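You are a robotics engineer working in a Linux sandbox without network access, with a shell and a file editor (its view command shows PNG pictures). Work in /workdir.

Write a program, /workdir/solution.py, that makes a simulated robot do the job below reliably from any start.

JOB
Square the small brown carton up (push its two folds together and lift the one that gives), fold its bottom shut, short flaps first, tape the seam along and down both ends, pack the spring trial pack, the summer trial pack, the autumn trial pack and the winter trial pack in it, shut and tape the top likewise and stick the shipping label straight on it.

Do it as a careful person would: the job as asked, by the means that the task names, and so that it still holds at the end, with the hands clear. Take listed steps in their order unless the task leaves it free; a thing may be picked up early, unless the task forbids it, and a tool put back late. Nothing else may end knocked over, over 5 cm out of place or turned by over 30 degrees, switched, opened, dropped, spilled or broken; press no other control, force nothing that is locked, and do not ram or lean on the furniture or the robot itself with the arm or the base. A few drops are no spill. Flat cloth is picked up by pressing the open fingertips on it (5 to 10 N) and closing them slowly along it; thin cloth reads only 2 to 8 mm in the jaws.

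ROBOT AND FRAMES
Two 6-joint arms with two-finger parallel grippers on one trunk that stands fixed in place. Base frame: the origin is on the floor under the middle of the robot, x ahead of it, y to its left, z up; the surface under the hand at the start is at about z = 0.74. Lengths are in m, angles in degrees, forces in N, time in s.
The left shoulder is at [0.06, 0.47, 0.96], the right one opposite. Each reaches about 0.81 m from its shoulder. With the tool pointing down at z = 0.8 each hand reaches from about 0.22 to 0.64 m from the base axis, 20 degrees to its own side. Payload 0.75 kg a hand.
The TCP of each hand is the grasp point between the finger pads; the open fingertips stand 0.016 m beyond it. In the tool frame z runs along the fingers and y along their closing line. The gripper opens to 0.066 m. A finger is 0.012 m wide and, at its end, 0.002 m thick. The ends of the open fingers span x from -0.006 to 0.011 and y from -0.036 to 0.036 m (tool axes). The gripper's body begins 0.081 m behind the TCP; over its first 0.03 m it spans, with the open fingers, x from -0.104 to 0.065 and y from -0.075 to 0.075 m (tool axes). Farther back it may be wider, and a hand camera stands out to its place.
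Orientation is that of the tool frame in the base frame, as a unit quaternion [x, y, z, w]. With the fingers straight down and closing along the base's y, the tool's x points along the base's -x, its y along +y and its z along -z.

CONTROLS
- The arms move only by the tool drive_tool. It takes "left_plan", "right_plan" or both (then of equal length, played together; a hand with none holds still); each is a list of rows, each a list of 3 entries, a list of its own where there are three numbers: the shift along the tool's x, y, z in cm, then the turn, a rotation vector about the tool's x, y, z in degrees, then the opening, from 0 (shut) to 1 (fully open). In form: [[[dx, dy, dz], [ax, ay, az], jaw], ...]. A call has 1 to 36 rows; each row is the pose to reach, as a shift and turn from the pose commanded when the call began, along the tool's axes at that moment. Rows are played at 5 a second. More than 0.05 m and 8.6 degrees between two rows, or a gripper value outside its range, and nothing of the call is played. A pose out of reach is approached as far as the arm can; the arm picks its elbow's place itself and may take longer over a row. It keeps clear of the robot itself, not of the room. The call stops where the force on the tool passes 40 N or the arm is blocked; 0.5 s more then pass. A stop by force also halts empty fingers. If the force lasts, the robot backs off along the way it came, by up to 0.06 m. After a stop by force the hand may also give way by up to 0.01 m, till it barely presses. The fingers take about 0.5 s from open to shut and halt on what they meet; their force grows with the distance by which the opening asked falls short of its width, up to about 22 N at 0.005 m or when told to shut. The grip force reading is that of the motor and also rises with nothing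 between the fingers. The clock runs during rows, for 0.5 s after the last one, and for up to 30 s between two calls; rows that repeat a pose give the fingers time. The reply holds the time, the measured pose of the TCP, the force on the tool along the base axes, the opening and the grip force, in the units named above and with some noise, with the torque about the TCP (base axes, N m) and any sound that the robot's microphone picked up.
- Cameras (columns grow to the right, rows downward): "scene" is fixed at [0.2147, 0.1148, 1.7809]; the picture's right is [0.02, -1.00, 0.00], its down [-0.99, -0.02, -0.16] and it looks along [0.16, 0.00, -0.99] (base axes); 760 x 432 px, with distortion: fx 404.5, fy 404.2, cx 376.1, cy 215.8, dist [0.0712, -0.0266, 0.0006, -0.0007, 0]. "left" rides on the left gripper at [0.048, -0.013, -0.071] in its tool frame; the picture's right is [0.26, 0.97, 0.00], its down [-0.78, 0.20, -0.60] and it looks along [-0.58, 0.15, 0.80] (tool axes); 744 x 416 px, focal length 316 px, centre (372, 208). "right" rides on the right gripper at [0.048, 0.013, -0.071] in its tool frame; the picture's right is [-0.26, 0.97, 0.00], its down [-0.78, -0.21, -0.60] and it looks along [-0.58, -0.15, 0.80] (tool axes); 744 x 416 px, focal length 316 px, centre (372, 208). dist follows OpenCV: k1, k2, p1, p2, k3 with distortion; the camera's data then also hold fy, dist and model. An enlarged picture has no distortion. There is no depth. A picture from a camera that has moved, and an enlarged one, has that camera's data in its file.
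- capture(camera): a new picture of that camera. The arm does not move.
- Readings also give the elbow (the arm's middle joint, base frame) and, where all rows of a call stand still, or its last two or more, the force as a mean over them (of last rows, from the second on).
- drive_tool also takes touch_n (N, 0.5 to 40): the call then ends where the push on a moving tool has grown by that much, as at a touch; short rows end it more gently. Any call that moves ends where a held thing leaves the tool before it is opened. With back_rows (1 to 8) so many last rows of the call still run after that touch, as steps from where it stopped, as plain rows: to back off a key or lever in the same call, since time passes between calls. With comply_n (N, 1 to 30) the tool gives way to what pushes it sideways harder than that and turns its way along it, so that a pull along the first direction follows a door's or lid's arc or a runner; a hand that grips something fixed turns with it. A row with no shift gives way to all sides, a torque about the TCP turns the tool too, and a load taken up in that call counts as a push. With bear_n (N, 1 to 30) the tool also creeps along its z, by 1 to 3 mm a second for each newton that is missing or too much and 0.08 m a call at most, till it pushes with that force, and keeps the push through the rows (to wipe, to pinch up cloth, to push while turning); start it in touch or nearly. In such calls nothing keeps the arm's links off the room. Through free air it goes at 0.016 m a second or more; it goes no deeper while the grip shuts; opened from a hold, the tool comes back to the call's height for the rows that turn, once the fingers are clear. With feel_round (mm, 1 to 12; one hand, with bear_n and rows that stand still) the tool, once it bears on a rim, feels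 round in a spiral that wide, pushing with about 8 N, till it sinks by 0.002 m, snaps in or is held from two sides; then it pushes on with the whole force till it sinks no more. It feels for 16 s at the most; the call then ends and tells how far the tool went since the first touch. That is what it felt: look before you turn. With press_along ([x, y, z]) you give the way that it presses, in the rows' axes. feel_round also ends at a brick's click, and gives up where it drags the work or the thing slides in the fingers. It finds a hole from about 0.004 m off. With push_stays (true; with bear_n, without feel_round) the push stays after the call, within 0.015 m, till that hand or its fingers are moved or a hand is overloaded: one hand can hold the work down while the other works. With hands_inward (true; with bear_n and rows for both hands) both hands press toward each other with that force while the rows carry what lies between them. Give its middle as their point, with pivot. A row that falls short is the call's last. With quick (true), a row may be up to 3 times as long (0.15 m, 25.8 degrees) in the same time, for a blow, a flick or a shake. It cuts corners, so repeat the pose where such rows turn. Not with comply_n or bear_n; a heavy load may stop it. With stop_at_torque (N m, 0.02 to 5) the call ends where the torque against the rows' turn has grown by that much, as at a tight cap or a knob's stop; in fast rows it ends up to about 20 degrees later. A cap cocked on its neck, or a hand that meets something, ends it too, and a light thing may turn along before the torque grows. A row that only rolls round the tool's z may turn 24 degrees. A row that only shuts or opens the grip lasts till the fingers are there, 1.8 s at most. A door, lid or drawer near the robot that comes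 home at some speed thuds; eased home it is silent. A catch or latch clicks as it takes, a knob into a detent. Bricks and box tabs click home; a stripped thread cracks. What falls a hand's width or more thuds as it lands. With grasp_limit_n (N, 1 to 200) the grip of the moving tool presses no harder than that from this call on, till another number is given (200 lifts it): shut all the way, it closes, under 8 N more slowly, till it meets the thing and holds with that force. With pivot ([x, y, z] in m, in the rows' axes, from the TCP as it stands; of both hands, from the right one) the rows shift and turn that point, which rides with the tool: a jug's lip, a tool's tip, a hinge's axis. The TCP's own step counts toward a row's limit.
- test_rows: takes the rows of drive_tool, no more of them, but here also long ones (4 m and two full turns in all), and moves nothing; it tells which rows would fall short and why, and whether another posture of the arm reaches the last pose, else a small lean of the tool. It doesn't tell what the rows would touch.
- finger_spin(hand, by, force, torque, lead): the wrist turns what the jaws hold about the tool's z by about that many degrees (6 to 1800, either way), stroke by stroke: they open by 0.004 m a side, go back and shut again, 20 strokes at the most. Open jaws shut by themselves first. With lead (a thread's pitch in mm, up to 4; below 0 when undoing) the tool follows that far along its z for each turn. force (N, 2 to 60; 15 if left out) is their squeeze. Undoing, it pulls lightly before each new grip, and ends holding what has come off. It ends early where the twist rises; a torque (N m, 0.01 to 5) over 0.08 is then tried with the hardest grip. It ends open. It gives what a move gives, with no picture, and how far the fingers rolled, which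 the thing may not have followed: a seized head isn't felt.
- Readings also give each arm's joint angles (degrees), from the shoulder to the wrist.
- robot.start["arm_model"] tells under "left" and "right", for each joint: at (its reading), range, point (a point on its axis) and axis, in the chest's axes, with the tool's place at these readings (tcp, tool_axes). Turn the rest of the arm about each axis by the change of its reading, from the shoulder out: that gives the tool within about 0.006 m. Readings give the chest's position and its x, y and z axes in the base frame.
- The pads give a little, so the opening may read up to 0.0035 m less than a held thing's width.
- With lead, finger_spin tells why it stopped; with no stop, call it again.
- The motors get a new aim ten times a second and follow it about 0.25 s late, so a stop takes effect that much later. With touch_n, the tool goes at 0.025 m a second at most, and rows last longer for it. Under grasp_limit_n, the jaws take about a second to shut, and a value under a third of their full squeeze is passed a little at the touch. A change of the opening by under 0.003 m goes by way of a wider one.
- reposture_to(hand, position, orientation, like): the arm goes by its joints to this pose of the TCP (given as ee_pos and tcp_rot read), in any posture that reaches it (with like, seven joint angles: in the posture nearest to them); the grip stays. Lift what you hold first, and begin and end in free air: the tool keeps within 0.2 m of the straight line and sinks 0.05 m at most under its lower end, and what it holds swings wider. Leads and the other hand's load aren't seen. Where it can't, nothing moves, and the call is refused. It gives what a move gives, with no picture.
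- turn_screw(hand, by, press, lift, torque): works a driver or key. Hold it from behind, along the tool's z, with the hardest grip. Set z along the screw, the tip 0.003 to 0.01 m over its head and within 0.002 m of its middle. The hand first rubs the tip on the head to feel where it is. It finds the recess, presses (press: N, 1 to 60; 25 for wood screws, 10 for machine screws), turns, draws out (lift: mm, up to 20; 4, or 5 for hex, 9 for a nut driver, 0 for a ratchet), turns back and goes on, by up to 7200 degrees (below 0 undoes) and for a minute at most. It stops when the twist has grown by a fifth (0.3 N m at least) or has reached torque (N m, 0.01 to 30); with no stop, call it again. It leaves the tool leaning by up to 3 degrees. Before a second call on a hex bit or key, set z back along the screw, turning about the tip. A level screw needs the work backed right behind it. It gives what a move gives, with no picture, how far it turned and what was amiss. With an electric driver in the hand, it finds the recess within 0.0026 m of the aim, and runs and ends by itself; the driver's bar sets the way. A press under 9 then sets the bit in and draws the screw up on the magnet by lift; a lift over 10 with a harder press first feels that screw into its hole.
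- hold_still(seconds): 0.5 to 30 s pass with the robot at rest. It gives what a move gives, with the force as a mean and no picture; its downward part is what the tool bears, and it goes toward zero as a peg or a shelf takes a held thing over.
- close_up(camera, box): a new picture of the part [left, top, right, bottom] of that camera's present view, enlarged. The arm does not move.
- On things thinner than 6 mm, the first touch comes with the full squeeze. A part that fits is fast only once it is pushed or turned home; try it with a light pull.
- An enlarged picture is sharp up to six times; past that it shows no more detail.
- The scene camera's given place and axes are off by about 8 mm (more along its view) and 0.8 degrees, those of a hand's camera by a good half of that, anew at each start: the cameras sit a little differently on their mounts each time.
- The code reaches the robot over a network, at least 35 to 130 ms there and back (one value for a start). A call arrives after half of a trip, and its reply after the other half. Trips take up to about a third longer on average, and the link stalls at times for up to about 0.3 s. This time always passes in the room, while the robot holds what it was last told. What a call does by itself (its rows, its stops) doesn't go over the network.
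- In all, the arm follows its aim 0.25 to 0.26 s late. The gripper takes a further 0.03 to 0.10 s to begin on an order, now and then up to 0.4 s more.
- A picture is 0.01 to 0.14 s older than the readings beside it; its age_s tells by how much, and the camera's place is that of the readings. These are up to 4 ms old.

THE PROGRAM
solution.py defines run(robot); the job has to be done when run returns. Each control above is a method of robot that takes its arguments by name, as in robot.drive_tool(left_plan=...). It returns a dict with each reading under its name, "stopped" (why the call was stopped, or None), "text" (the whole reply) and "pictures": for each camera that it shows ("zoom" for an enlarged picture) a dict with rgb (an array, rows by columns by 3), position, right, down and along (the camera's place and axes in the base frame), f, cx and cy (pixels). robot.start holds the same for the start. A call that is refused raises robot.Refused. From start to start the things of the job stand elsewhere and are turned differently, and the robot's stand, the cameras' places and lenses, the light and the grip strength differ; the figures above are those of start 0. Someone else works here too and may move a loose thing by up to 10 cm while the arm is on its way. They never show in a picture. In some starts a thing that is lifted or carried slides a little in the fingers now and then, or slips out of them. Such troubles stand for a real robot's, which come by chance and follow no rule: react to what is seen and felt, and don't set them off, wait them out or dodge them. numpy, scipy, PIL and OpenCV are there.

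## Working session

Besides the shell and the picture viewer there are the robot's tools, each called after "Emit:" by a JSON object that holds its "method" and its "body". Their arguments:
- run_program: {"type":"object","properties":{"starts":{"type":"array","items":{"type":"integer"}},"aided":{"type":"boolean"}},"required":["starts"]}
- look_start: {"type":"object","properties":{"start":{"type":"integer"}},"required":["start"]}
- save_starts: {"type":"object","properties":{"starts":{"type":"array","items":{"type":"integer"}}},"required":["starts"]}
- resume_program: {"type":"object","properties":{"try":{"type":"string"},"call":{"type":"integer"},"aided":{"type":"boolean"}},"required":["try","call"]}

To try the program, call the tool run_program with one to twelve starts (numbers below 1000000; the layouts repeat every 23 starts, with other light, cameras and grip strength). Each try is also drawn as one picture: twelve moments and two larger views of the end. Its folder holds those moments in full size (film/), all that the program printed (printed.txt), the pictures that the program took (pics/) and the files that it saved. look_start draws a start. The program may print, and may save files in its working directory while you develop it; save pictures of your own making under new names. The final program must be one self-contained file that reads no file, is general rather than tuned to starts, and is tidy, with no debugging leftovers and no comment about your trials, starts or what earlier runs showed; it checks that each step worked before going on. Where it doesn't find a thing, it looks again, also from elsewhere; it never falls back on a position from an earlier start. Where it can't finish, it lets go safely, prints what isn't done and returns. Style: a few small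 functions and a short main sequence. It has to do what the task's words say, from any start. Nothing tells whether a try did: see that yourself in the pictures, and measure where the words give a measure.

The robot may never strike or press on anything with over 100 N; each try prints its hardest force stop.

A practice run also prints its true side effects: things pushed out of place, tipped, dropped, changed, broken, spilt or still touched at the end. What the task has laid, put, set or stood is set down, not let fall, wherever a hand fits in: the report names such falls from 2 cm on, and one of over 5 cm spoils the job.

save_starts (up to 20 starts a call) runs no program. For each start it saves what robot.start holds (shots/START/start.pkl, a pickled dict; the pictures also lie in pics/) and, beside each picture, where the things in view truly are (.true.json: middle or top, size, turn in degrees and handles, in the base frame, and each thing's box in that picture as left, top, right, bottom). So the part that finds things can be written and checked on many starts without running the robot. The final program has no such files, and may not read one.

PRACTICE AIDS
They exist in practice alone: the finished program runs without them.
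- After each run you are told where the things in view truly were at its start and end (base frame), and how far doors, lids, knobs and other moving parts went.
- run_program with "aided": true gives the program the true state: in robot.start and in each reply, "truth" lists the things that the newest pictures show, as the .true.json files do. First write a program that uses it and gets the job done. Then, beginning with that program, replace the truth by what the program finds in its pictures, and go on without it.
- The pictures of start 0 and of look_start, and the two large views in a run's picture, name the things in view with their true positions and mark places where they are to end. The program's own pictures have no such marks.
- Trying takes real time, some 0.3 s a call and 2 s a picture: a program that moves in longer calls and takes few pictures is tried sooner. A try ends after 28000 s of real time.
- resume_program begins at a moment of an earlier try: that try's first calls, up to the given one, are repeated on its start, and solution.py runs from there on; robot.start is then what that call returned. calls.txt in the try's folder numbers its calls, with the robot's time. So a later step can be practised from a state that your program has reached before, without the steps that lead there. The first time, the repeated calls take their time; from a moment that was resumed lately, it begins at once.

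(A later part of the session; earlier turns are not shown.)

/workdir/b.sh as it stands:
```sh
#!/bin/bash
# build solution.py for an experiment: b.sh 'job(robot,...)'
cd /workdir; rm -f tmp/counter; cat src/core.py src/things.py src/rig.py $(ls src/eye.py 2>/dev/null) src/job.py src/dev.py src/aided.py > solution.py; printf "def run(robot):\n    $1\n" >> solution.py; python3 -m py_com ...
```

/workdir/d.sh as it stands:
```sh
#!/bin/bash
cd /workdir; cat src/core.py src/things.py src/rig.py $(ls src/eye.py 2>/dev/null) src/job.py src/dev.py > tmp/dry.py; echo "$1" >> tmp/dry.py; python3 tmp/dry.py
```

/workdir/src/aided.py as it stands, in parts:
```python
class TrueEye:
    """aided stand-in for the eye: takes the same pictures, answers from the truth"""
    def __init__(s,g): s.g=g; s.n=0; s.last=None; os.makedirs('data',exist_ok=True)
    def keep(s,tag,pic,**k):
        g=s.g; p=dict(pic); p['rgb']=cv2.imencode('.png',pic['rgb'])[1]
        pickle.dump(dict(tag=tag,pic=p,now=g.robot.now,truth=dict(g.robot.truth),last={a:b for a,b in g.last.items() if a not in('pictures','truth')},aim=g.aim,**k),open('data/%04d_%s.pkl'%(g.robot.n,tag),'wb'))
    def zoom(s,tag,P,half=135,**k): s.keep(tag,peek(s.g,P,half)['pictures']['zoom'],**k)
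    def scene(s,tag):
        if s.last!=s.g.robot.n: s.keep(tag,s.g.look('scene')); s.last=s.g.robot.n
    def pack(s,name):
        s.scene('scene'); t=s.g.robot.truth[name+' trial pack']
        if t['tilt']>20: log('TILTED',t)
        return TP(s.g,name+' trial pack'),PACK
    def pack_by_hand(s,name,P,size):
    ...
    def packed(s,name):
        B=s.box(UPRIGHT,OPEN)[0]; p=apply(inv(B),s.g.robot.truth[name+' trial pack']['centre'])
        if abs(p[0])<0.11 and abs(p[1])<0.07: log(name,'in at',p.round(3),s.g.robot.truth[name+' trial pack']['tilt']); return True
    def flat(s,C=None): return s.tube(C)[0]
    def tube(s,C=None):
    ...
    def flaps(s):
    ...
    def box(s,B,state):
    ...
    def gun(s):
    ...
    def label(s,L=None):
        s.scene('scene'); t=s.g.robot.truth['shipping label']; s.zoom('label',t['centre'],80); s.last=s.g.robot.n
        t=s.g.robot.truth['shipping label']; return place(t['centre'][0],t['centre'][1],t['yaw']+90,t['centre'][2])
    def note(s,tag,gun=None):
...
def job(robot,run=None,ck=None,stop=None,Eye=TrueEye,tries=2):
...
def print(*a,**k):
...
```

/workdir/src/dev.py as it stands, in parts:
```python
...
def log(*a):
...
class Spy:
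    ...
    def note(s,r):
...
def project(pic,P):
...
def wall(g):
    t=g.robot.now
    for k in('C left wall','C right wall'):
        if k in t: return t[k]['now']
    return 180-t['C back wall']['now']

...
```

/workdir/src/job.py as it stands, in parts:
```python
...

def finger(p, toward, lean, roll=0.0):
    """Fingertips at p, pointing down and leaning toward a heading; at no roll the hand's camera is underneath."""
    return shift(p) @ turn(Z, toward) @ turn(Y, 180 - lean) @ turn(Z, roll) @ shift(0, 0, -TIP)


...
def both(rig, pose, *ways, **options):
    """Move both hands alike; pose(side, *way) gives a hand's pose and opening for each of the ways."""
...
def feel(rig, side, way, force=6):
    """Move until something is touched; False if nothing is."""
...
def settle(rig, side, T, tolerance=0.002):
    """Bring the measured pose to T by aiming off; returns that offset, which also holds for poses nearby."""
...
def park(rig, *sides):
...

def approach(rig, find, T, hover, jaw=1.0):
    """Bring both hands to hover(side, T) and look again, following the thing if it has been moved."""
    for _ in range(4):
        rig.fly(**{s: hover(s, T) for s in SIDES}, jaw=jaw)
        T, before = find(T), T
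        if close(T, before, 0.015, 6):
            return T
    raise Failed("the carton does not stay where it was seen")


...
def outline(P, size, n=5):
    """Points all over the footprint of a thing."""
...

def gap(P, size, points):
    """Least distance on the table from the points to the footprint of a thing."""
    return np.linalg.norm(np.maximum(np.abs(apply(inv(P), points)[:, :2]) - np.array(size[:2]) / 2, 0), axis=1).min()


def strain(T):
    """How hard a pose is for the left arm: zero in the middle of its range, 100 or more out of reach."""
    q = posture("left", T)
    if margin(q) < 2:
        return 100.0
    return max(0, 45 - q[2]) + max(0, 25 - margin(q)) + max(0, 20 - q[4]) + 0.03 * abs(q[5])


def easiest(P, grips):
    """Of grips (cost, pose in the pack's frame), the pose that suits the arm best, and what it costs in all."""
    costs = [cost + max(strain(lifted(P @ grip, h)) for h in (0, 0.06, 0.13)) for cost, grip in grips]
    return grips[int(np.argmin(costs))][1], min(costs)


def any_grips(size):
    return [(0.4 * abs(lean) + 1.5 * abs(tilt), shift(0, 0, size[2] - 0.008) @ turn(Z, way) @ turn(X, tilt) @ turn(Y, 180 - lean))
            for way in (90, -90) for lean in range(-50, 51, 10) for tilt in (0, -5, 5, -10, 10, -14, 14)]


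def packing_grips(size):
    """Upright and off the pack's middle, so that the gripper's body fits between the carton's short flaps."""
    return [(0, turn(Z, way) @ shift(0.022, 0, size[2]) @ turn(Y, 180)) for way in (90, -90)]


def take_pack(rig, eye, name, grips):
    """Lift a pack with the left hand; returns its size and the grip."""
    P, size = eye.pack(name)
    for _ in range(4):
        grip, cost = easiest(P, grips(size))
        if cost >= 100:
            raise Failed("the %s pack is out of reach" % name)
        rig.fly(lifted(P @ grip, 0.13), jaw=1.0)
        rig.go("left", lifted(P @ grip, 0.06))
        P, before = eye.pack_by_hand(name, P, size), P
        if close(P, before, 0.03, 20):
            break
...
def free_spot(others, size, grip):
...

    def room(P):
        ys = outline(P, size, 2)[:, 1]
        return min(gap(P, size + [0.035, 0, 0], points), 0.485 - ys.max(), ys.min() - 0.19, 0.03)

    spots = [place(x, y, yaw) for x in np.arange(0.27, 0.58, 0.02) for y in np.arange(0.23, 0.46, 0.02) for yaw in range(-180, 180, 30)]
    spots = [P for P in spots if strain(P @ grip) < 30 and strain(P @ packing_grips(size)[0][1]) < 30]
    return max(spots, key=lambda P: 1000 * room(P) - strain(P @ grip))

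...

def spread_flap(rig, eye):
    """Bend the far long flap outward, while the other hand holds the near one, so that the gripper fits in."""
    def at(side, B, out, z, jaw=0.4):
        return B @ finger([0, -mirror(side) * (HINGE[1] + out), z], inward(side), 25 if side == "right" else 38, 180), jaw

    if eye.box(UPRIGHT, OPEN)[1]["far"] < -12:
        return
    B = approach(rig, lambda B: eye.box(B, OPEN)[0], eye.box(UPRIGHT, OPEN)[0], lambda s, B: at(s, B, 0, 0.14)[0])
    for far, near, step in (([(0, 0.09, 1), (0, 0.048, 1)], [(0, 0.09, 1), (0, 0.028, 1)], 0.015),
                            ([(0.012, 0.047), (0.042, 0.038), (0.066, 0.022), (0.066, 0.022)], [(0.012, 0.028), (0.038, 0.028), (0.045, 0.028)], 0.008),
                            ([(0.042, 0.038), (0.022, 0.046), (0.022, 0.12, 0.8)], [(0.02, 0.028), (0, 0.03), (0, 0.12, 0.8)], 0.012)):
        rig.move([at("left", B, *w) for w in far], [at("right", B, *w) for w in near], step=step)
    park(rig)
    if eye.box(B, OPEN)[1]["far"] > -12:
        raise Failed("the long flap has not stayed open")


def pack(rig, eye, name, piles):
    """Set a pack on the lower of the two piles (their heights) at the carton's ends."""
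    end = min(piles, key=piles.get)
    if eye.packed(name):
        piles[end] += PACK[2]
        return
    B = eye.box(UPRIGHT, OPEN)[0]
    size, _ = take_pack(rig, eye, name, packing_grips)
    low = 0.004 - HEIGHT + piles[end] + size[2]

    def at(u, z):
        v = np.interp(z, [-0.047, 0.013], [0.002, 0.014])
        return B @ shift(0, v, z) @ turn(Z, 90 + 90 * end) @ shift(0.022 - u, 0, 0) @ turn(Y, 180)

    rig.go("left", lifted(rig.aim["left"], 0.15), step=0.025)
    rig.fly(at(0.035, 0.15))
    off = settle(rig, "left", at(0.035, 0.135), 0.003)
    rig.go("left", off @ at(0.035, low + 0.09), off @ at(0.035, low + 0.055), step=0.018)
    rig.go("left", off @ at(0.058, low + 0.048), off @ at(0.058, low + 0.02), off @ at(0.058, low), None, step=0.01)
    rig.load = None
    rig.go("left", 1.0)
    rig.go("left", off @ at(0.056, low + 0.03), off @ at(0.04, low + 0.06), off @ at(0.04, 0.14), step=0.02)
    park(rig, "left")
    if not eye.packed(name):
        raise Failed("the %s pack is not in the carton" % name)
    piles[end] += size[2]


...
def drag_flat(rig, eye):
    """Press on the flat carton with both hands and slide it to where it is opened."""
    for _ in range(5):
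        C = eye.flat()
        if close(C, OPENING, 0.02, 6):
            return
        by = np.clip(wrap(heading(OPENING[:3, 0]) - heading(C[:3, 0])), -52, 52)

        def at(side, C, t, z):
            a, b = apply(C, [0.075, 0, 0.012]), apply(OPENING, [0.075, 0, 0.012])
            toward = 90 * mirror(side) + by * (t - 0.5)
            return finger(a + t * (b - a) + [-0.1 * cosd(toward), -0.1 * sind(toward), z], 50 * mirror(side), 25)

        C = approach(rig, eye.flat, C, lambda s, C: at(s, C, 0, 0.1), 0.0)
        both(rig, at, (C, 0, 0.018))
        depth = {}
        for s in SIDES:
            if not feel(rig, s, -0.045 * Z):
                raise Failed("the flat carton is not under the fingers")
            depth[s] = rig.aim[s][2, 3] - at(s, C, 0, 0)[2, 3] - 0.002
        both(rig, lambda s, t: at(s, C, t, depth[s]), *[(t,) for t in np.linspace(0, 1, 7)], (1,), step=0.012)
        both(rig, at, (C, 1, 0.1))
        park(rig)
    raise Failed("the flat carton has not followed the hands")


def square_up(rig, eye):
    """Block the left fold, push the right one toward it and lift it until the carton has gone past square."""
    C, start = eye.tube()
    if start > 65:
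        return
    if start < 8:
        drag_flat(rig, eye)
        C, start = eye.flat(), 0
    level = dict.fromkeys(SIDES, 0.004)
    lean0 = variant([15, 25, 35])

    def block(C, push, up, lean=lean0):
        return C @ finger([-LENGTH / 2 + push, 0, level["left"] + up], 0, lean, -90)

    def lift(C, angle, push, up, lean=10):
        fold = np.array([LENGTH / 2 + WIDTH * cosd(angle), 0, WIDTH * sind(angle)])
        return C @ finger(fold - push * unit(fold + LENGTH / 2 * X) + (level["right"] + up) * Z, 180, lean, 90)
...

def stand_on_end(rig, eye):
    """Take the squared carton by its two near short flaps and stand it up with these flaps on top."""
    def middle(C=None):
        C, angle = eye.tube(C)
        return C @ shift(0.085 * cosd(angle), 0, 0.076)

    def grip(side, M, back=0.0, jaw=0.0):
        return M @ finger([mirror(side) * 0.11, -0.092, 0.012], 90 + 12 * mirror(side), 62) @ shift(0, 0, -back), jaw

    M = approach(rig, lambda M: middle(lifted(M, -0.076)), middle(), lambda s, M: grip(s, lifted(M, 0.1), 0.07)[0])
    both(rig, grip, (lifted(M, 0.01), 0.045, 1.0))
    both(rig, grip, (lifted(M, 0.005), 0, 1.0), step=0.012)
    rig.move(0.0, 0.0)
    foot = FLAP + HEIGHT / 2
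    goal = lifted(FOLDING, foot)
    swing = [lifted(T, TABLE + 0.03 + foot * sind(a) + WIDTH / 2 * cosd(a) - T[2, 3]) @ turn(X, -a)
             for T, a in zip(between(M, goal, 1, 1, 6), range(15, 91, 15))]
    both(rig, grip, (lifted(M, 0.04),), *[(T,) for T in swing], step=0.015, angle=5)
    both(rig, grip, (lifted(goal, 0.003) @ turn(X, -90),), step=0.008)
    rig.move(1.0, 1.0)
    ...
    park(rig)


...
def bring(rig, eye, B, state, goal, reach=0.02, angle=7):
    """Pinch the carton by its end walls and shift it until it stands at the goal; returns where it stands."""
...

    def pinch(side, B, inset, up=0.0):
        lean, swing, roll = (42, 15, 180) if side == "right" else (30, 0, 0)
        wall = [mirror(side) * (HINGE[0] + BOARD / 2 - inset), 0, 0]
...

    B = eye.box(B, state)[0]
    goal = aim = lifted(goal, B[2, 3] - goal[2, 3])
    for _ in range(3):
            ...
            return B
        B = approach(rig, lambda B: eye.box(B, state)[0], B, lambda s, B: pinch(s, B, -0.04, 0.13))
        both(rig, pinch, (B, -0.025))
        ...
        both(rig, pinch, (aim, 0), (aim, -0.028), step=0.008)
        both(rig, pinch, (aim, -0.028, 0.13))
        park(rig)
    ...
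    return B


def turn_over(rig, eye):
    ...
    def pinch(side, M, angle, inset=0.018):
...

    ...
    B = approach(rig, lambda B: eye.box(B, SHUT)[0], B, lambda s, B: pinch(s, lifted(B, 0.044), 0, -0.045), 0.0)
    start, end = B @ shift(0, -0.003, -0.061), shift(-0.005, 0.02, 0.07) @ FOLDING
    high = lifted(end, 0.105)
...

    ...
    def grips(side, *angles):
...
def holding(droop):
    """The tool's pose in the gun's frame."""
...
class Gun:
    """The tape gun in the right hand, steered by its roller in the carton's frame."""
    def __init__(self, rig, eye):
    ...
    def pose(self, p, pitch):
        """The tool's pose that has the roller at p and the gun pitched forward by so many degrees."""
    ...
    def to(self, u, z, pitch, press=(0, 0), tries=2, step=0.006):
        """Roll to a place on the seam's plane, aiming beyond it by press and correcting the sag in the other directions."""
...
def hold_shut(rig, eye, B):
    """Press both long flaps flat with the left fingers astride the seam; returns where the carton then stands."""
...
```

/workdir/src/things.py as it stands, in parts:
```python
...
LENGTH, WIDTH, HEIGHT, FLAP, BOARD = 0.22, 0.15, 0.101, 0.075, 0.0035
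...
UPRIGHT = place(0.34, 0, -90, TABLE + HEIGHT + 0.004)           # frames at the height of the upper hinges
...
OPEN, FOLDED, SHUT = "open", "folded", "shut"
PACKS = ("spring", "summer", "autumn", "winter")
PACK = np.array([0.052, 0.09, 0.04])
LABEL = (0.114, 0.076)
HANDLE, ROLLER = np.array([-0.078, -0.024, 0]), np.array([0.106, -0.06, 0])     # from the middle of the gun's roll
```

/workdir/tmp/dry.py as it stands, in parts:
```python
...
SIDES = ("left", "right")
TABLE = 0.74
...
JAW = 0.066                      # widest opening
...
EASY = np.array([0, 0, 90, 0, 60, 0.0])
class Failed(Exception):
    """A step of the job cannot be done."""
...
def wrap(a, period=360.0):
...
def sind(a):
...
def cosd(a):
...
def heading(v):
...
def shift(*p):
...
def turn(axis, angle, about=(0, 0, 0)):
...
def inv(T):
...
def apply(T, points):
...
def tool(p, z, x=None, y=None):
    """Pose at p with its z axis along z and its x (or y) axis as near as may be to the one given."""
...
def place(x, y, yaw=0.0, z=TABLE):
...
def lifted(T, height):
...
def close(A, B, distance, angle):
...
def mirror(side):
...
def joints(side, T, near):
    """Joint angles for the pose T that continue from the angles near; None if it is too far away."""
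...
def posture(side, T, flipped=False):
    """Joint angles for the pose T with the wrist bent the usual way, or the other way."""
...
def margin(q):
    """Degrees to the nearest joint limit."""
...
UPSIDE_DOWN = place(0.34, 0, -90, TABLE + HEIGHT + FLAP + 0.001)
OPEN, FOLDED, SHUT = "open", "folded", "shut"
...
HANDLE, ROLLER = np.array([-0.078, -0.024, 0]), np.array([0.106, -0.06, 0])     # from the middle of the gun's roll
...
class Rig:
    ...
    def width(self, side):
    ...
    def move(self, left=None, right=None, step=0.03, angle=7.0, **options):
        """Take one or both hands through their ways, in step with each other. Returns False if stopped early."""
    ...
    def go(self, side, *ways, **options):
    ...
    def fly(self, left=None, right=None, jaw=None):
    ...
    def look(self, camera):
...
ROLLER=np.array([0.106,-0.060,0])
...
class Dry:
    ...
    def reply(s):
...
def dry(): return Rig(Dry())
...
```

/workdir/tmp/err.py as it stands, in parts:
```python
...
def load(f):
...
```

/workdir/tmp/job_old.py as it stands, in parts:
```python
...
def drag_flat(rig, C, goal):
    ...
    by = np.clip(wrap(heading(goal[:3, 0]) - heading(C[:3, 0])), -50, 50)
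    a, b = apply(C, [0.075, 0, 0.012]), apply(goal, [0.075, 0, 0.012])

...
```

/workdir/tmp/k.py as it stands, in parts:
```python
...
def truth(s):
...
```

```bash
cd /workdir && python3 - <<'EOF'
import json,glob
T=json.load(open('shots/6/pics/000_scene.true.json')); T=T if isinstance(T,list) else T.get('things',T)
print([ (t['name'],t.get('size')) for t in T if 'label' in t['name']])
s=open('src/job.py').read()
def rep(a,b,new):
    global s
    i=s.index(a); j=s.index(b,i); s=s[:i]+new+s[j:]
rep('PARK = ','def finger','''PARK = {"left": (0.27, 0.43, 1.02), "right": (0.27, -0.43, 1.02)}
OPENING = (0.40, -0.06, -90, 0.09)     # x, y, heading and least distance from the table's edge: for the flat carton,
FOLDING = (0.34, 0.005, -86, 0.07)     # for work on its flaps
TAPING = (0.38, -0.11, -44, 0.115)     # and along its seam


def site(eye, x, y, yaw, room):
    return place(max(x, eye.edge + room), y, yaw)


''')
rep('def gap(','def spread_flap','''def gap(P, size, points):
    """Least distance from the points to a block that stands at P."""
    p = apply(inv(P), points) - [0, 0, size[2] / 2]
    return np.linalg.norm(np.maximum(np.abs(p) - np.array(size) / 2, 0), axis=1).min()


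def strain(T, others=()):
    """How hard a pose is for the left arm: zero in the middle of its range, 100 or more if it cannot be taken."""
    q, body = posture("left", T), apply(T, BODY)
    room = min([body[:, 2].min() - TABLE] + [gap(P, size, body) for P, size in others])
    if margin(q) < 2 or room < 0.004:
        return 100.0
    return max(0, 45 - q[2]) + max(0, 25 - margin(q)) + max(0, 20 - q[4]) + 0.03 * abs(q[5]) + max(0, 30 - 1500 * room)


def easiest(P, grips, others=()):
    """Of grips (cost, pose in the pack's frame), the pose that suits the arm best, and what it costs in all."""
    best = None, 100.0
    for cost, grip in sorted(grips, key=lambda g: g[0]):
        if cost < best[1]:
            cost += max(strain(P @ grip, others), strain(lifted(P @ grip @ shift(0, 0, -0.075), 0.05)))
            best = (grip, cost) if cost < best[1] else best
    return best


def any_grips(size):
    return [(0.4 * abs(lean) + 1.5 * abs(tilt) + 300 * abs(off),
             turn(Z, way) @ shift(off, 0, size[2] - 0.004) @ turn(X, tilt) @ turn(Y, 180 - lean))
            for way in (90, -90) for lean in range(-49, 50, 7) for tilt in (0, -6, 6, -11, 11, -16, 16) for off in (0, -0.022, 0.022)]


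def packing_grips(size):
    """Upright and off the pack's middle, so that the gripper's body fits between the carton's short flaps."""
    return [(0, turn(Z, way) @ shift(0.022, 0, size[2]) @ turn(Y, 180)) for way in (90, -90)]


def obstacles(eye, name):
    return [eye.pack(n) for n in PACKS if n != name and not eye.packed(n)] + [(lifted(eye.label(), -FEEDER[2]) @ shift(0.014, 0, 0), FEEDER)]


def take_pack(rig, eye, name, grips, others):
    """Lift a pack with the left hand; returns its size and the grip."""
    def over(P, back):
        return P @ grip @ shift(0, 0, -back)

    P, size = eye.pack(name)
    for _ in range(4):
        grip = easiest(P, grips(size), others)[0]
        if grip is None:
            raise Failed("the %s pack is out of reach" % name)
        rig.fly(lifted(over(P, 0.075), 0.05), jaw=1.0)
        rig.go("left", over(P, 0.075))
        P, before = eye.pack_by_hand(name, P, size), P
        if close(P, before, 0.025, 15):
            break
        rig.go("left", lifted(rig.aim["left"], 0.05))
    settle(rig, "left", over(P, 0.04))
    if feel(rig, "left", 0.04 * over(P, 0)[:3, 2], 14):
        raise Failed("a finger has come down on the %s pack" % name)
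    rig.go("left", 0.0)
    if abs(rig.width("left") - size[0]) > 0.008:
        raise Failed("the %s pack is not between the fingers" % name)
    rig.load = "the %s pack" % name
    rig.go("left", lifted(over(P, 0), 0.03), lifted(over(P, 0.06), 0.07), step=0.015)
    return size, grip


def free_spot(eye, others, size, grip):
    """A place on the left of the table with room for the fingers, from where the pack can be packed."""
    points = np.vstack([outline(P, s) for P, s in others])

    def worth(P):
        x, y, _ = outline(P, size, 2).T
        room = min(gap(P, size + [0.035, 0, 0], points), x.min() - eye.edge, 0.485 - y.max(), y.min() - 0.185, 0.025)
        return -999 if room <= 0 else 2000 * room - strain(P @ grip, others) - easiest(P, packing_grips(size), others)[1]

    spots = [place(x, y, yaw) for x in np.arange(0.27, 0.6, 0.02) for y in np.arange(0.22, 0.46, 0.02) for yaw in range(-180, 180, 30)]
    return max(spots, key=worth)


def set_aside(rig, eye, name):
    """Move a pack that lies where the carton needs room, or that cannot be packed from where it lies."""
    (P, size), others = eye.pack(name), obstacles(eye, name)
    if outline(P, size, 2)[:, 1].min() > 0.18 and easiest(P, packing_grips(size), others)[1] < 45:
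        return
    size, grip = take_pack(rig, eye, name, any_grips, others)
    grip = tool(grip[:3, 3], grip[:3, 2] * [0, 1, 1], y=X * np.sign(grip[0, 1]))
    T = free_spot(eye, others, size, grip) @ grip
    rig.fly(lifted(T, 0.12))
    rig.go("left", lifted(T, 0.02), step=0.02)
    settle(rig, "left", lifted(T, 0.02), 0.004)
    feel(rig, "left", -0.03 * Z)
    rig.load = None
    rig.go("left", 1.0)
    rig.go("left", lifted(rig.aim["left"], 0.1), step=0.025)
    park(rig, "left")


''')
s=s.replace("size, _ = take_pack(rig, eye, name, packing_grips)","size, _ = take_pack(rig, eye, name, packing_grips, obstacles(eye, name))")
s=s.replace('''    rig.go("left", lifted(rig.aim["left"], 0.15), step=0.025)
    rig.fly(at(0.035, 0.15))''','''    rig.go("left", lifted(rig.aim["left"], 0.09), step=0.025)
    rig.fly(at(0.035, 0.15))''')
s=s.replace('''    for _ in range(5):
        C = eye.flat()
        if close(C, OPENING, 0.02, 6):
            return
        by = np.clip(wrap(heading(OPENING[:3, 0]) - heading(C[:3, 0])), -52, 52)
''','''    goal = site(eye, *OPENING)
    for _ in range(5):
        C = eye.flat()
        if close(C, goal, 0.025, 7):
            return
        by = np.clip(wrap(heading(goal[:3, 0]) - heading(C[:3, 0])), -52, 52)
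''').replace("apply(OPENING, [0.075, 0, 0.012])","apply(goal, [0.075, 0, 0.012])").replace("at(s, C, 0, 0)[2, 3] - 0.002","at(s, C, 0, 0)[2, 3] - 0.013")
rep('    level = dict.fromkeys','def stand_on_end','''    level = dict.fromkeys(SIDES, 0.0)

    def block(C, push, up, lean=15):
        return C @ finger([-LENGTH / 2 + push, 0, level["left"] + 0.004 + up], 0, lean, -90), 0.0

    def lift(C, angle, push, drop):
        """The open hand astride the right fold, its lower fingertip by drop below it."""
        u = LENGTH / 2 + WIDTH * cosd(angle) - min(drop, 0.027) * cosd(max(angle, 60)) / sind(max(angle, 60))
        return C @ finger([u - push, 0, level["right"] + WIDTH * sind(angle) - drop], 180, 30, 90) @ shift(0, JAW / 2, 0), 1.0

    def hover(side, C, up=0.1):
        return block(C, -0.022, up) if side == "left" else lift(C, start, -0.03, min(0.04, start / 1000) - up)

    C = approach(rig, lambda C: eye.tube(C)[0], C, lambda s, C: hover(s, C)[0])
    both(rig, hover, (C, 0.02))
    for s in SIDES if start == 0 else ["left"]:
        if not feel(rig, s, -0.045 * Z):
            raise Failed("the table is not under the fingers")
        level[s] += rig.aim[s][2, 3] - hover(s, C, 0)[0][2, 3] + (0.004 if s == "left" else 0)
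    path = np.array([[0, 0.022, 15, 0.034, -0.003], [10, 0.022, 15, 0.034, 0.004], [20, 0.022, 20, 0.034, 0.012], [30, 0.02, 30, 0.03, 0.018],
                     [45, 0.015, 35, 0.025, 0.025], [60, 0.012, 39, 0.02, 0.032], [72, 0.01, 42, 0.015, 0.036], [83, 0.008, 42, 0.009, 0.039]])
    for angle, left, lean, right, drop in path[path[:, 0] >= start]:
        rig.move(block(C, left, 0, lean), lift(C, angle, right, drop), step=0.008, angle=4); eye.note(angle)
    rig.go("left", block(C, -0.04, 0.015, 42), block(C, -0.12, 0.11, 30), step=0.015); eye.note(84)
    rig.go("right", *[lift(C, angle, 0.005, 0.04) for angle in (95, 110, 125, 140)], step=0.008); eye.note(140)
    rig.go("right", lift(C, 120, 0, 0.027), lift(C, 100, -0.005, 0.02), lift(C, 80, -0.015, 0.01), lift(C, 80, -0.03, -0.05), step=0.012)
    park(rig)
    if eye.tube(C)[1] < 65:
        raise Failed("the carton has sprung back")


''')
s=s.replace('level[s] += rig.aim[s][2, 3] - hover(s, C, 0)[0][2, 3] + (0.004 if s == "left" else 0)','level[s] += rig.aim[s][2, 3] - hover(s, C, 0)[0][2, 3] + (0.0 if s == "left" else 0.0)'.replace(' + (0.0 if s == "left" else 0.0)',''))
s=s.replace('return C @ finger([-LENGTH / 2 + push, 0, level["left"] + 0.004 + up], 0, lean, -90), 0.0','return C @ finger([-LENGTH / 2 + push, 0, level["left"] + up], 0, lean, -90), 0.0').replace('rig.move(block(C, left, 0, lean), lift','rig.move(block(C, left, 0.001, lean), lift')
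s=s.replace("goal = lifted(FOLDING, foot)","goal = lifted(site(eye, *FOLDING), foot)")
s=s.replace("goal = aim = lifted(goal, B[2, 3] - goal[2, 3])","goal = aim = lifted(site(eye, *goal), B[2, 3] - TABLE)")
s=s.replace("shift(-0.005, 0.02, 0.07) @ FOLDING","shift(-0.005, 0.02, 0.07) @ site(eye, *FOLDING)")
s=s.replace('''def approach(rig, find, T, hover, jaw=1.0):''','''def approach(rig, find, T, hover, jaw=1.0):''')
open('src/job.py','w').write(s)
t=open('src/things.py').read()
t=t.replace("LABEL = (0.114, 0.076)","LABEL = (0.114, 0.076)\nFEEDER = np.array([0.145, 0.125, 0.075])\nBODY = np.array([[x, y * side, z] for side in (-1, 0, 1) for x, y, z in (                # corners of the gripper's body\n    (0.015, 0.075, -0.068), (-0.015, 0.075, -0.068), (0.068, 0.03, -0.065), (0.045, 0.03, -0.05), (-0.104, 0.02, -0.09), (-0.06, 0.02, -0.09))])")
open('src/things.py','w').write(t)
a=open('src/aided.py').read()
a=a.replace("def __init__(s,g): s.g=g; s.n=0; s.last=None; os.makedirs('data',exist_ok=True)","""def __init__(s,g):
        s.g=g; s.n=0; s.last=None; os.makedirs('data',exist_ok=True)
    @property
    def edge(s):
        if not hasattr(s.g,'edge'):
            pic=s.g.look('scene'); xs=np.arange(0.12,0.42,0.002); ys=np.arange(0.05,0.45,0.004)
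            uv=project(pic,np.stack([*np.meshgrid(xs,ys,indexing='ij'),np.full((len(xs),len(ys)),0.74)],-1)).astype(np.float32)
            b=np.median(cv2.remap(np.ascontiguousarray(pic['rgb']),uv[...,0],uv[...,1],cv2.INTER_LINEAR).astype(float).sum(2),1); s.g.edge=xs[np.argmax(b[3:]-b[:-3])+1]; log('edge',s.g.edge)
        return s.g.edge""")
a=a.replace("""        B=s.box(UPRIGHT,OPEN)[0]; p=apply(inv(B),s.g.robot.truth[name+' trial pack']['centre'])
        if abs(p[0])<0.11 and abs(p[1])<0.07: log(name,'in at',p.round(3),s.g.robot.truth[name+' trial pack']['tilt']); return True""","""        if 'packing' not in s.g.task: return False
        B=s.box(UPRIGHT,OPEN)[0]; p=apply(inv(B),s.g.robot.truth[name+' trial pack']['centre'])
        if abs(p[0])<0.11 and abs(p[1])<0.07:
            if name in s.g.task: log(name,'in at',p.round(3),s.g.robot.truth[name+' trial pack']['tilt'])
            return True""")
a=a.replace("        s.scene('scene'); t=s.g.robot.truth['shipping label']; s.zoom","        if 'label' not in s.g.task and hasattr(s,'L'): return s.L\n        s.scene('scene'); t=s.g.robot.truth['shipping label']; s.zoom").replace("t=s.g.robot.truth['shipping label']; return place(t['centre'][0],t['centre'][1],t['yaw']+90,t['centre'][2])","t=s.g.robot.truth['shipping label']; s.L=place(t['centre'][0],t['centre'][1],t['yaw']+90,t['centre'][2]); return s.L")
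a=a.replace("        s.scene('scene'); t=s.g.robot.truth[name+' trial pack']\n","        if not isinstance(s.last,tuple) or s.last[1]!=s.g.robot.n: s.scene('scene')\n        t=s.g.robot.truth[name+' trial pack']\n")
open('src/aided.py','w').write(a)
d=open('src/dev.py').read()
d=d.replace("    return 180-t['C back wall']['now']","    if 'C back wall' in t: return 180-t['C back wall']['now']\n    t=g.robot.truth\n    return t['C left wall']['now']")
open('src/dev.py','w').write(d)
EOF
grep -n "FOLDING\|TAPING\|OPENING" src/job.py | cut -c1-140
cat > tmp/drypack.py <<'EOF'
import glob
EDGE={1:.31,14:.32,19:.31,22:.31,12:.27,17:.27,4:.25,8:.26}
class E: pass
for s in range(23):
    T={}
    for k in (s,s+23,s+46,s+92,s+115,s+138):
        for f in glob.glob('shots/%d/pics/*.true.json'%k):
            J=json.load(open(f)); J=J if isinstance(J,list) else J.get('things',J); T.update({t['name']:t for t in J})
    e=E(); e.edge=EDGE.get(s,0.22); P={n:place(*T[n+' trial pack']['centre'][:2],T[n+' trial pack']['yaw']) for n in PACKS}
    t=T['shipping label']; e.label=lambda: place(*t['centre'][:2],t['yaw']+90,0.815); e.pack=lambda n:(P[n],PACK); e.packed=lambda n:False
    out=[]; t0=time.time()
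    for n in PACKS:
        o=obstacles(e,n)
        if outline(P[n],PACK,2)[:,1].min()>0.18 and easiest(P[n],packing_grips(PACK),o)[1]<45: continue
        g,c=easiest(P[n],any_grips(PACK),o)
        if g is None: out.append(n+' NONE'); continue
        ln=np.degrees(np.arcsin(g[:2,2])).round(); g=tool(g[:3,3],g[:3,2]*[0,1,1],y=X*np.sign(g[0,1])); S=free_spot(e,o,PACK,g); P[n]=S
        out.append('%s c%.0f t%d l%d ->%s r%.0f s%.0f'%(n[:2],c,*ln,S[:2,3].round(2),1000*gap(S,PACK+[0.035,0,0],np.vstack([outline(*x) for x in o])),strain(S@g,o)))
    print(s,'; '.join(out),'| %.0fs'%(time.time()-t0),[round(easiest(P[n],packing_grips(PACK),obstacles(e,n))[1]) for n in PACKS])
EOF
./d.sh "$(cat tmp/drypack.py)"
```

```text
[('shipping label', [0.076, 0.114, 0.0]), ('label feeder', [0.12, 0.118, 0.075])]
6:OPENING = (0.40, -0.06, -90, 0.09)     # x, y, heading and least distance from the table's edge: for the flat carton,
7:FOLDING = (0.34, 0.005, -86, 0.07)     # for work on its flaps
8:TAPING = (0.38, -0.11, -44, 0.115)     # and along its seam
242:    goal = site(eye, *OPENING)
320:    goal = lifted(site(eye, *FOLDING), foot)
367:    B = bring(rig, eye, UPSIDE_DOWN, SHUT, FOLDING)
369:    start, end = B @ shift(0, -0.003, -0.061), shift(-0.005, 0.02, 0.07) @ site(eye, *FOLDING)
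437:    B = bring(rig, eye, B, OPEN, FOLDING, 0.035, 14)
584:    B = bring(rig, eye, B, FOLDED, TAPING)
0 sp c1 t0 l0 ->[0.43 0.26] r49 s0; su c1 t0 l0 ->[0.41 0.42] r33 s0 | 6s [0, 0, 2, 0]
1 su c3 t0 l0 ->[0.53 0.42] r38 s0; wi c8 t0 l14 ->[0.59 0.32] r24 s3 | 4s [1, 0, 2, 8]
2 sp c2 t0 l0 ->[0.31 0.3 ] r27 s0; su c2 t0 l0 ->[0.55 0.42] r26 s0; wi c35 t0 l14 ->[0.33 0.42] r31 s0 | 9s [0, 0, 2, 0]
3 sp c5 t0 l0 ->[0.55 0.42] r39 s0; wi c25 t0 l-28 ->[0.31 0.36] r25 s4 | 5s [0, 0, 1, 2]
4 au c2 t0 l0 ->[0.53 0.42] r45 s0; wi c0 t0 l0 ->[0.47 0.3 ] r16 s0 | 5s [1, 1, 0, 0]
5 su c0 t0 l0 ->[0.53 0.42] r30 s0; wi c1 t0 l0 ->[0.41 0.42] r30 s0 | 8s [0, 0, 2, 0]
6 sp c1 t0 l0 ->[0.53 0.42] r58 s0; au c95 t15 l-21 ->[0.29 0.42] r38 s0; wi c3 t0 l0 ->[0.31 0.26] r25 s0 | 17s [0, 2, 0, 0]
7 su c2 t0 l0 ->[0.53 0.42] r41 s0; wi c0 t0 l0 ->[0.37 0.24] r25 s1 | 6s [2, 0, 0, 1]
8 au c0 t0 l0 ->[0.35 0.24] r27 s1; wi c25 t0 l-21 ->[0.47 0.44] r18 s7 | 3s [2, 2, 1, 0]
9 su c1 t0 l0 ->[0.55 0.42] r34 s0; wi c1 t0 l0 ->[0.43 0.24] r26 s1 | 5s [1, 0, 2, 1]
10 wi c0 t0 l0 ->[0.53 0.42] r44 s0 | 4s [2, 1, 2, 0]
11 su c1 t0 l0 ->[0.35 0.24] r31 s1; wi c2 t0 l0 ->[0.55 0.4 ] r26 s2 | 8s [0, 1, 2, 1]
12 su c1 t0 l0 ->[0.59 0.4 ] r29 s5; wi c2 t0 l0 ->[0.43 0.24] r26 s1 | 4s [0, 5, 1, 1]
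13 su c1 t0 l0 ->[0.37 0.44] r18 s0; wi c1 t0 l0 ->[0.43 0.26] r49 s0 | 5s [0, 0, 2, 0]
14 su c2 t0 l0 ->[0.43 0.42] r32 s0; wi c7 t0 l14 ->[0.55 0.44] r13 s0 | 4s [1, 0, 2, 0]
15 su c2 t0 l0 ->[0.37 0.28] r27 s0; wi c3 t0 l0 ->[0.55 0.42] r31 s0 | 7s [2, 0, 1, 0]
16 sp c1 t0 l0 ->[0.45 0.42] r27 s0; au c7 t0 l0 ->[0.33 0.42] r30 s0 | 5s [0, 2, 0, 1]
17 su c1 t0 l0 ->[0.39 0.42] r26 s0; wi c11 t0 l14 ->[0.45 0.26] r24 s0 | 5s [2, 0, 2, 0]
18 au c0 t0 l0 ->[0.53 0.42] r51 s0 | 4s [0, 1, 0, 0]
19 su c1 t0 l0 ->[0.53 0.42] r69 s0; wi c8 t0 l0 ->[0.41 0.42] r30 s0 | 5s [1, 0, 3, 0]
20 su c1 t0 l0 ->[0.31 0.42] r39 s0 | 3s [1, 0, 1, 1]
21 su c1 t0 l0 ->[0.53 0.42] r38 s0; wi c2 t0 l0 ->[0.29 0.28] r41 s1 | 6s [1, 0, 2, 1]
22 su c2 t0 l0 ->[0.47 0.42] r24 s0; wi c52 t16 l-7 ->[0.35 0.42] r20 s2 | 3s [2, 0, 3, 2]
```

```bash
cd /workdir && python3 - <<'EOF'
s=open('src/job.py').read()
s=s.replace('"""How hard a pose is for the left arm: zero in the middle of its range, 100 or more if it cannot be taken."""','"""How hard a pose is for the left arm: zero in the middle of its range and well clear of other things."""').replace("        return 100.0\n","        return np.inf\n").replace("best = None, 100.0","best = None, np.inf")
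s=s.replace("return -999 if room <= 0 else","return -np.inf if room <= 0 else")
s=s.replace("""    return max(spots, key=worth)
""","""    return max(sorted(spots, key=room)[-300:], key=worth)
""")
s=s.replace("""    def worth(P):
        x, y, _ = outline(P, size, 2).T
        room = min(gap(P, size + [0.035, 0, 0], points), x.min() - eye.edge, 0.485 - y.max(), y.min() - 0.185, 0.025)
        return -np.inf if room <= 0 else 2000 * room - strain(P @ grip, others) - easiest(P, packing_grips(size), others)[1]
""","""    def room(P):
        x, y, _ = outline(P, size, 2).T
        return min(gap(P, size + [0.035, 0, 0], points), x.min() - eye.edge, 0.485 - y.max(), y.min() - 0.185)

    def worth(P):
        return 2000 * min(room(P), 0.025) - strain(P @ grip, others) - easiest(P, packing_grips(size), others)[1]
""")
open('src/job.py','w').write(s)
EOF
cat > tmp/dryjob.py <<'EOF'
class FakeEye:
    def __init__(s): s.k=0; s.edge=EDGE; s.C=site(s,*OPENING); s.far=0
    def flat(s,C=None): return s.C
    def tube(s,C=None): return s.C, s.a
    def box(s,B,state): return lifted(site(s,*s.at),B[2,3]-TABLE),dict(left=90,right=90,near=90,far=90 if state!=OPEN else s.far)
    def note(s,*a): pass
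    def label(s,L=None): return place(0.62,0.2,0,0.815)
    def packed(s,n): return False
    def pack(s,n): return place(0.4,0.3+0.0*len(n),0) if n=='spring' else place(0.1,0.1),PACK
    def pack_by_hand(s,n,P,size): return P
import io,contextlib
def feel(rig,side,way,force=6):
    rig.go(side,shift(np.array(way)*0.5)@rig.aim[side]); return force<10
def T(name,f,*a,w=None):
    g=dry(); o=io.StringIO()
    if w: g.width=lambda s:w
    with contextlib.redirect_stdout(o):
        try: f(g,e,*a)
        except Failed as x: print('FAILED',x)
    t=o.getvalue(); L=[l for l in t.split('\n') if 'dry' in l]
    out=[]
    for h in 'lr':
        m=[tuple(map(int,x)) for x in re.findall(r' %s m(-?\d+) f(\d+) e(\d+)'%h,t)]
        if m: out.append('%s: m%d f%d e%d'%(h,min(x[0] for x in m),max(x[1] for x in m),min(x[2] for x in m)))
    print(name,*out,L[-1].split()[1],[l for l in t.split('\n') if 'FAILED' in l])
    if name in SHOW: print(t)
def tape(g,e,B):
    B=e.box(B,SHUT)[0]; gun=Gun.__new__(Gun); gun.rig,gun.B,gun.off,gun.roller=g,B,np.zeros(3),apply(inv(holding(45)),ROLLER)
    T=gun.pose([0.17,0,0.05],10); g.robot.q['right']=joints('right',T,EASY); g.robot.aim['right']=g.aim['right']=T; g.last=g.robot.reply()
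    hold_shut(g,e,B)
    for u,z,p in ((0.16,-0.058,20),(0.09,-0.058,20),(0.09,0.02,20),(0.085,0,10),(0.01,-0.01,-8),(-0.105,-0.01,-15),(-0.108,0.022,-25),(-0.14,0.012,-60),(-0.135,-0.008,-60),(-0.09,-0.058,-60),(-0.16,-0.055,-60),(-0.16,0.07,-45),(-0.18,0.1,-20)): gun.to(u,z,p,tries=0)
    g.go('left',lifted(g.aim['left'],0.07)); g.go('left',B @ finger([-0.03, 0.052, 0.015], -65, 50))
for EDGE in EDGES:
    print('EDGE',EDGE); e=FakeEye(); e.at=FOLDING
    e.a=0; T('square',square_up)
    e.a=80; T('stand',stand_on_end)
    T('foldb',fold_flaps,UPSIDE_DOWN,w=0.004); T('foldt',fold_flaps,UPRIGHT,w=0.004)
    T('turn',turn_over); T('spread',spread_flap); T('pack1',pack,'spring',{1:0,-1:1},w=0.052); T('pack2',pack,'spring',{1:1,-1:0},w=0.052)
    T('bring',bring,UPSIDE_DOWN,FOLDED,TAPING); T('bringt',bring,UPRIGHT,FOLDED,TAPING)
    e.at=TAPING; T('tapeb',tape,UPSIDE_DOWN); T('tapet',tape,UPRIGHT)
    T('label',stick_label)
EOF
./d.sh "EDGES=(0.2,0.32); SHOW=()
$(cat tmp/dryjob.py)" | cut -c1-130
```

```text
EDGE 0.2
square l: m21 f8 e75 r: m36 f5 e92 t32 ['FAILED the carton has sprung back']
stand l: m19 f7 e56 r: m8 f11 e37 t19 []
foldb l: m36 f17 e83 r: m40 f9 e99 t51 []
foldt l: m30 f19 e92 r: m27 f9 e99 t50 []
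turn l: m6 f20 e99 r: m6 f19 e99 t27 []
spread l: m28 f7 e69 r: m33 f8 e85 t16 ['FAILED the long flap has not stayed open']
pack1 l: m46 f4 e93 t12 ['FAILED a pose is out of reach']
pack2 l: m26 f8 e40 t26 ['FAILED the spring pack is not in the carton']
bring l: m38 f8 e81 r: m27 f10 e58 t56 ['FAILED the carton has not followed the hands']
bringt l: m30 f12 e84 r: m20 f10 e67 t58 ['FAILED the carton has not followed the hands']
tapeb l: m29 f14 e63 r: m21 f2 e41 t59 []
tapet l: m23 f18 e67 r: m16 f3 e56 t59 []
label l: m27 f5 e96 r: m29 f8 e63 t50 []
EDGE 0.32
square l: m20 f8 e73 r: m35 f5 e90 t32 ['FAILED the carton has sprung back']
  LIMIT right -99.0 [ 0.4342 -0.1116  1.0415] [ 36.  51.  28.  27. 118.  38.]
stand l: m8 f8 e31 r: m-99 f14 e24 t20 []
foldb l: m41 f15 e72 r: m35 f8 e91 t51 []
foldt l: m27 f17 e82 r: m24 f8 e92 t50 []
turn l: m7 f19 e99 r: m5 f17 e90 t27 []
spread l: m19 f7 e51 r: m39 f8 e77 t16 ['FAILED the long flap has not stayed open']
pack1 l: m46 f4 e93 t12 ['FAILED a pose is out of reach']
pack2 l: m46 f4 e93 t12 ['FAILED a pose is out of reach']
  LIMIT right -99.0 [ 0.5524 -0.228   1.008 ] [ 12.  54.  29.  44. 107.  60.]
  LIMIT right -99.0 [ 0.5524 -0.228   1.008 ] [ 12.  54.  29.  44. 107.  60.]
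bring l: m34 f7 e75 r: m-99 f8 e29 t55 ['FAILED the carton has not followed the hands']
bringt l: m26 f10 e76 r: m8 f8 e40 t58 ['FAILED the carton has not followed the hands']
tapeb l: m17 f13 e41 r: m23 f2 e42 t59 []
tapet l: m13 f16 e47 r: m17 f3 e59 t59 []
label l: m26 f5 e89 r: m18 f8 e38 t50 []
```

```bash
cd /workdir && python3 - <<'EOF'
s=open('src/job.py').read()
s=s.replace("OPENING = (0.40, -0.06, -90, 0.09) ","OPENING = (0.40, -0.06, -90, 0.13) ")
s=s.replace('''        return M @ finger([mirror(side) * 0.11, -0.092, 0.012], 90 + 12 * mirror(side), 62) @ shift(0, 0, -back), jaw
''','''        lean = np.interp(eye.edge, [0.27, 0.32], [62, 76])
        return M @ finger([mirror(side) * 0.11, -0.092, 0.012], 90 + 12 * mirror(side), lean) @ shift(0, 0, -back), jaw
''')
s=s.replace("goal = lifted(site(eye, *FOLDING), foot)","goal = shift(0, -0.018, foot) @ site(eye, *FOLDING) @ turn(Z, -3)")
s=s.replace("shift(-0.005, 0.02, 0.07) @ site(eye, *FOLDING)","shift(-0.005, 0.035, 0.07) @ site(eye, *FOLDING)")
s=s.replace("B = bring(rig, eye, B, OPEN, FOLDING, 0.035, 14)","B = bring(rig, eye, B, OPEN, FOLDING, 0.05, 14)")
s=s.replace('''        v = np.interp(z, [-0.047, 0.013], [0.002, 0.014])
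        return B @ shift(0, v, z) @ turn(Z, 90 + 90 * end) @ shift(0.022 - u, 0, 0) @ turn(Y, 180)
''','''        v, lean = np.interp(z, [-0.047, 0.013], [0.002, 0.014]), np.interp(z, [0.06, 0.14], [0, 14])
        return B @ shift(0, v, z) @ turn([0.5, -1, 0], lean) @ turn(Z, 90 + 90 * end) @ shift(0.022 - u, 0, 0) @ turn(Y, 180)
''')
s=s.replace("lambda s, B: pinch(s, B, -0.04, 0.13))","lambda s, B: pinch(s, B, -0.04, 0.11))").replace("both(rig, pinch, (aim, -0.028, 0.13))","both(rig, pinch, (aim, -0.028, 0.1))")
s=s.replace("(42, 15, 180) if side","(42, np.interp(eye.edge, [0.26, 0.32], [15, 26]), 180) if side")
open('src/job.py','w').write(s)
t=open('tmp/dryjob.py').read()
t=t.replace("T('turn',turn_over); T('spread'","T('turn',turn_over); e.at=(FOLDING[0],0.04,-86,0.065); T('foldt',fold_flaps,UPRIGHT,w=0.004); T('spread'").replace("{1:0,-1:1}","{1:0.04,-1:1}").replace("{1:1,-1:0}","{1:1,-1:0.04}").replace(" T('foldt',fold_flaps,UPRIGHT,w=0.004)\n","\n")
open('tmp/dryjob.py','w').write(t)
EOF
./d.sh "EDGES=(0.2,0.32); SHOW=()
$(cat tmp/dryjob.py)
for y in (-0.08,-0.11,-0.14):
  for yaw in (-38,-44,-52):
    e.at=TAPING=(0.38,y,yaw,0.11); print(y,yaw); T(' tapeb',tape,UPSIDE_DOWN); T(' tapet',tape,UPRIGHT); e.at=FOLDING; T(' bring',bring,UPSIDE_DOWN,FOLDED,TAPING)" | cut -c1-130 | sed "s/\[.*FAILED the [cls].*//; s/\[\]//" | awk '/^ tape|^ bring/{printf "%s", $0; next}{printf "\n%s",$0}'
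```

```text
EDGE 0.2
square l: m21 f8 e75 r: m36 f5 e92 t32 
stand l: m14 f7 e45 r: m14 f11 e50 t19 
foldb l: m36 f17 e83 r: m40 f9 e99 t51 
turn l: m8 f19 e99 r: m4 f19 e99 t27 
foldt l: m30 f18 e99 r: m26 f10 e98 t50 
spread l: m32 f6 e77 r: m30 f8 e75 t16 
pack1 l: m22 f8 e54 t30 
pack2 l: m35 f4 e71 t25 
bring l: m38 f8 e83 r: m28 f10 e63 t59 
bringt l: m30 f11 e84 r: m20 f11 e70 t59 
tapeb l: m29 f14 e63 r: m21 f2 e41 t59 
tapet l: m23 f18 e67 r: m16 f3 e56 t59 
label l: m27 f5 e96 r: m29 f8 e63 t50 
EDGE 0.32
square l: m15 f8 e61 r: m30 f6 e80 t32 
stand l: m21 f8 e43 r: m3 f12 e49 t20 
foldb l: m41 f15 e72 r: m35 f8 e91 t51 
turn l: m8 f18 e99 r: m3 f18 e88 t27 
foldt l: m29 f16 e90 r: m22 f9 e87 t50 
spread l: m25 f7 e62 r: m35 f8 e68 t16 
pack1 l: m16 f8 e39 t29 
pack2 l: m29 f4 e60 t26 
bring l: m34 f8 e75 r: m20 f13 e50 t59 
bringt l: m26 f8 e76 r: m13 f12 e58 t59 
tapeb l: m17 f13 e41 r: m23 f2 e42 t59 
tapet l: m13 f16 e47 r: m17 f3 e59 t59 
label l: m26 f5 e89 r: m18 f8 e38 t50 
-0.08 -38 tapeb l: m29 f14 e64 r: m26 f2 e33 t59  tapet l: m24 f18 e69 r: m20 f3 e56 t59  bring l: m38 f9 e82 r: m12 f12 e26 t54 
-0.08 -44
  LIMIT right -99.0 [0.2396 0.1038 1.1426] [ 90.  49.  23. -60.  90.  12.]
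  LIMIT right -99.0 [0.2796 0.0653 1.2022] [ 82.  38.  21. -41.  89.  13.] tapeb l: m24 f14 e55 r: m-99 f14 e21 t59  tapet l: m19 f18 e59 r: m9 f3 e42 t59  bring l: m39 f8 e84 r: m20 f12 e49 t55 
-0.08 -52
  LIMIT right -99.0 [0.2568 0.1417 1.0522] [ 85.  52.  22. -60.  90.  17.]
  LIMIT right -99.0 [0.2599 0.1378 1.0322] [ 85.  52.  22. -60.  90.  17.]
  LIMIT right -99.0 [0.2876 0.1023 0.9822] [ 86.  57.  37. -69.  88.  26.]
  LIMIT right -99.0 [0.2445 0.1575 0.9852] [ 87.  65.  21. -69.  91.  19.]
  LIMIT right -99.0 [0.2671 0.1285 1.1426] [ 87.  65.  21. -69.  91.  19.]
  LIMIT right -99.0 [0.3013 0.0848 1.2022] [ 87.  65.  21. -69.  91.  19.] tapeb l: m14 f14 e35 r: m-99 f9 e21 t59 
  LIMIT right -99.0 [0.2568 0.1417 0.9802] [ 87.  62.  22. -65.  90.  22.]
  LIMIT right -99.0 [0.2599 0.1378 0.9602] [ 87.  62.  22. -65.  90.  22.]
  LIMIT right -99.0 [0.2876 0.1023 0.9102] [ 86.  61.  42. -70.  84.  35.]
  LIMIT right -99.0 [0.2445 0.1575 0.9132] [ 87.  70.  26. -69.  89.  27.]
  LIMIT right -99.0 [0.2671 0.1285 1.0706] [ 87.  70.  26. -69.  89.  27.]
  LIMIT right -99.0 [0.3013 0.0848 1.1302] [ 79.  39.  30. -40.  84.  27.] tapet l: m11 f18 e42 r: m-99 f23 e22 t59  bring l: m40 f7 e86 r: m28 f12 e67 t53 
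-0.11 -38 tapeb l: m25 f14 e53 r: m32 f2 e38 t59  tapet l: m20 f17 e60 r: m26 f3 e59 t59  bring l: m33 f9 e73 r: m14 f12 e34 t57 
-0.11 -44 tapeb l: m18 f13 e44 r: m23 f2 e42 t59  tapet l: m14 f16 e50 r: m17 f3 e59 t59  bring l: m34 f8 e76 r: m21 f12 e53 t55 
-0.11 -52
  LIMIT right -99.0 [0.2568 0.1117 1.0522] [ 88.  54.  26. -67.  93.  16.]
  LIMIT right -99.0 [0.2599 0.1078 1.0322] [ 88.  54.  26. -67.  93.  16.]
  LIMIT right -99.0 [0.2445 0.1275 0.9852] [ 89.  62.  26. -69.  93.  21.]
  LIMIT right -99.0 [0.2671 0.0985 1.1426] [ 89.  62.  26. -69.  93.  21.]
  LIMIT right -99.0 [0.3013 0.0548 1.2022] [ 89.  62.  26. -69.  93.  21.]
  LIMIT left -99.0 [ 0.4581 -0.0434  0.9423] [ 40.  58.  30.  45.  78. -74.] tapeb l: m-99 f13 e30 r: m-99 f6 e26 t59 
  LIMIT right -99.0 [0.2445 0.1275 0.9132] [ 90.  71.  23. -69.  91.  27.]
  LIMIT right -99.0 [0.2671 0.0985 1.0706] [ 87.  50.  28. -59.  91.  22.] tapet l: m1 f16 e24 r: m-99 f7 e22 t59  bring l: m35 f8 e78 r: m29 f12 e70 t55 
-0.14 -38 tapeb l: m19 f13 e37 r: m34 f2 e41 t60  tapet l: m15 f15 e50 r: m31 f3 e61 t60  bring l: m27 f8 e62 r: m16 f12 e39 t59 
-0.14 -44 tapeb l: m9 f12 e26 r: m30 f2 e56 t60  tapet l: m7 f15 e36 r: m24 f3 e71 t59  bring l: m29 f7 e66 r: m22 f12 e55 t59 
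-0.14 -52
  LIMIT left -99.0 [ 0.4581 -0.0734  0.9423] [ 46.  54.  34.  36.  70. -58.] tapeb l: m-99 f12 e34 r: m16 f3 e25 t59 
  LIMIT left -99.0 [ 0.4581 -0.0734  0.8703] [ 44.  61.  35.  43.  67. -71.] tapet l: m-99 f15 e35 r: m11 f3 e47 t59  bring l: m30 f6 e69 r: m30 f12 e71 t57 
```

```bash
cd /workdir && sed -i 's/^TAPING = (0.38, -0.11, -44, 0.115) /TAPING = (0.38, -0.113, -42, 0.11) /; s/B = bring(rig, eye, B, FOLDED, TAPING)/B = bring(rig, eye, B, FOLDED, TAPING, 0.018, 5)/' src/job.py && ./b.sh 'job(robot)'
```

```text
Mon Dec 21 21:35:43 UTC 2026
```

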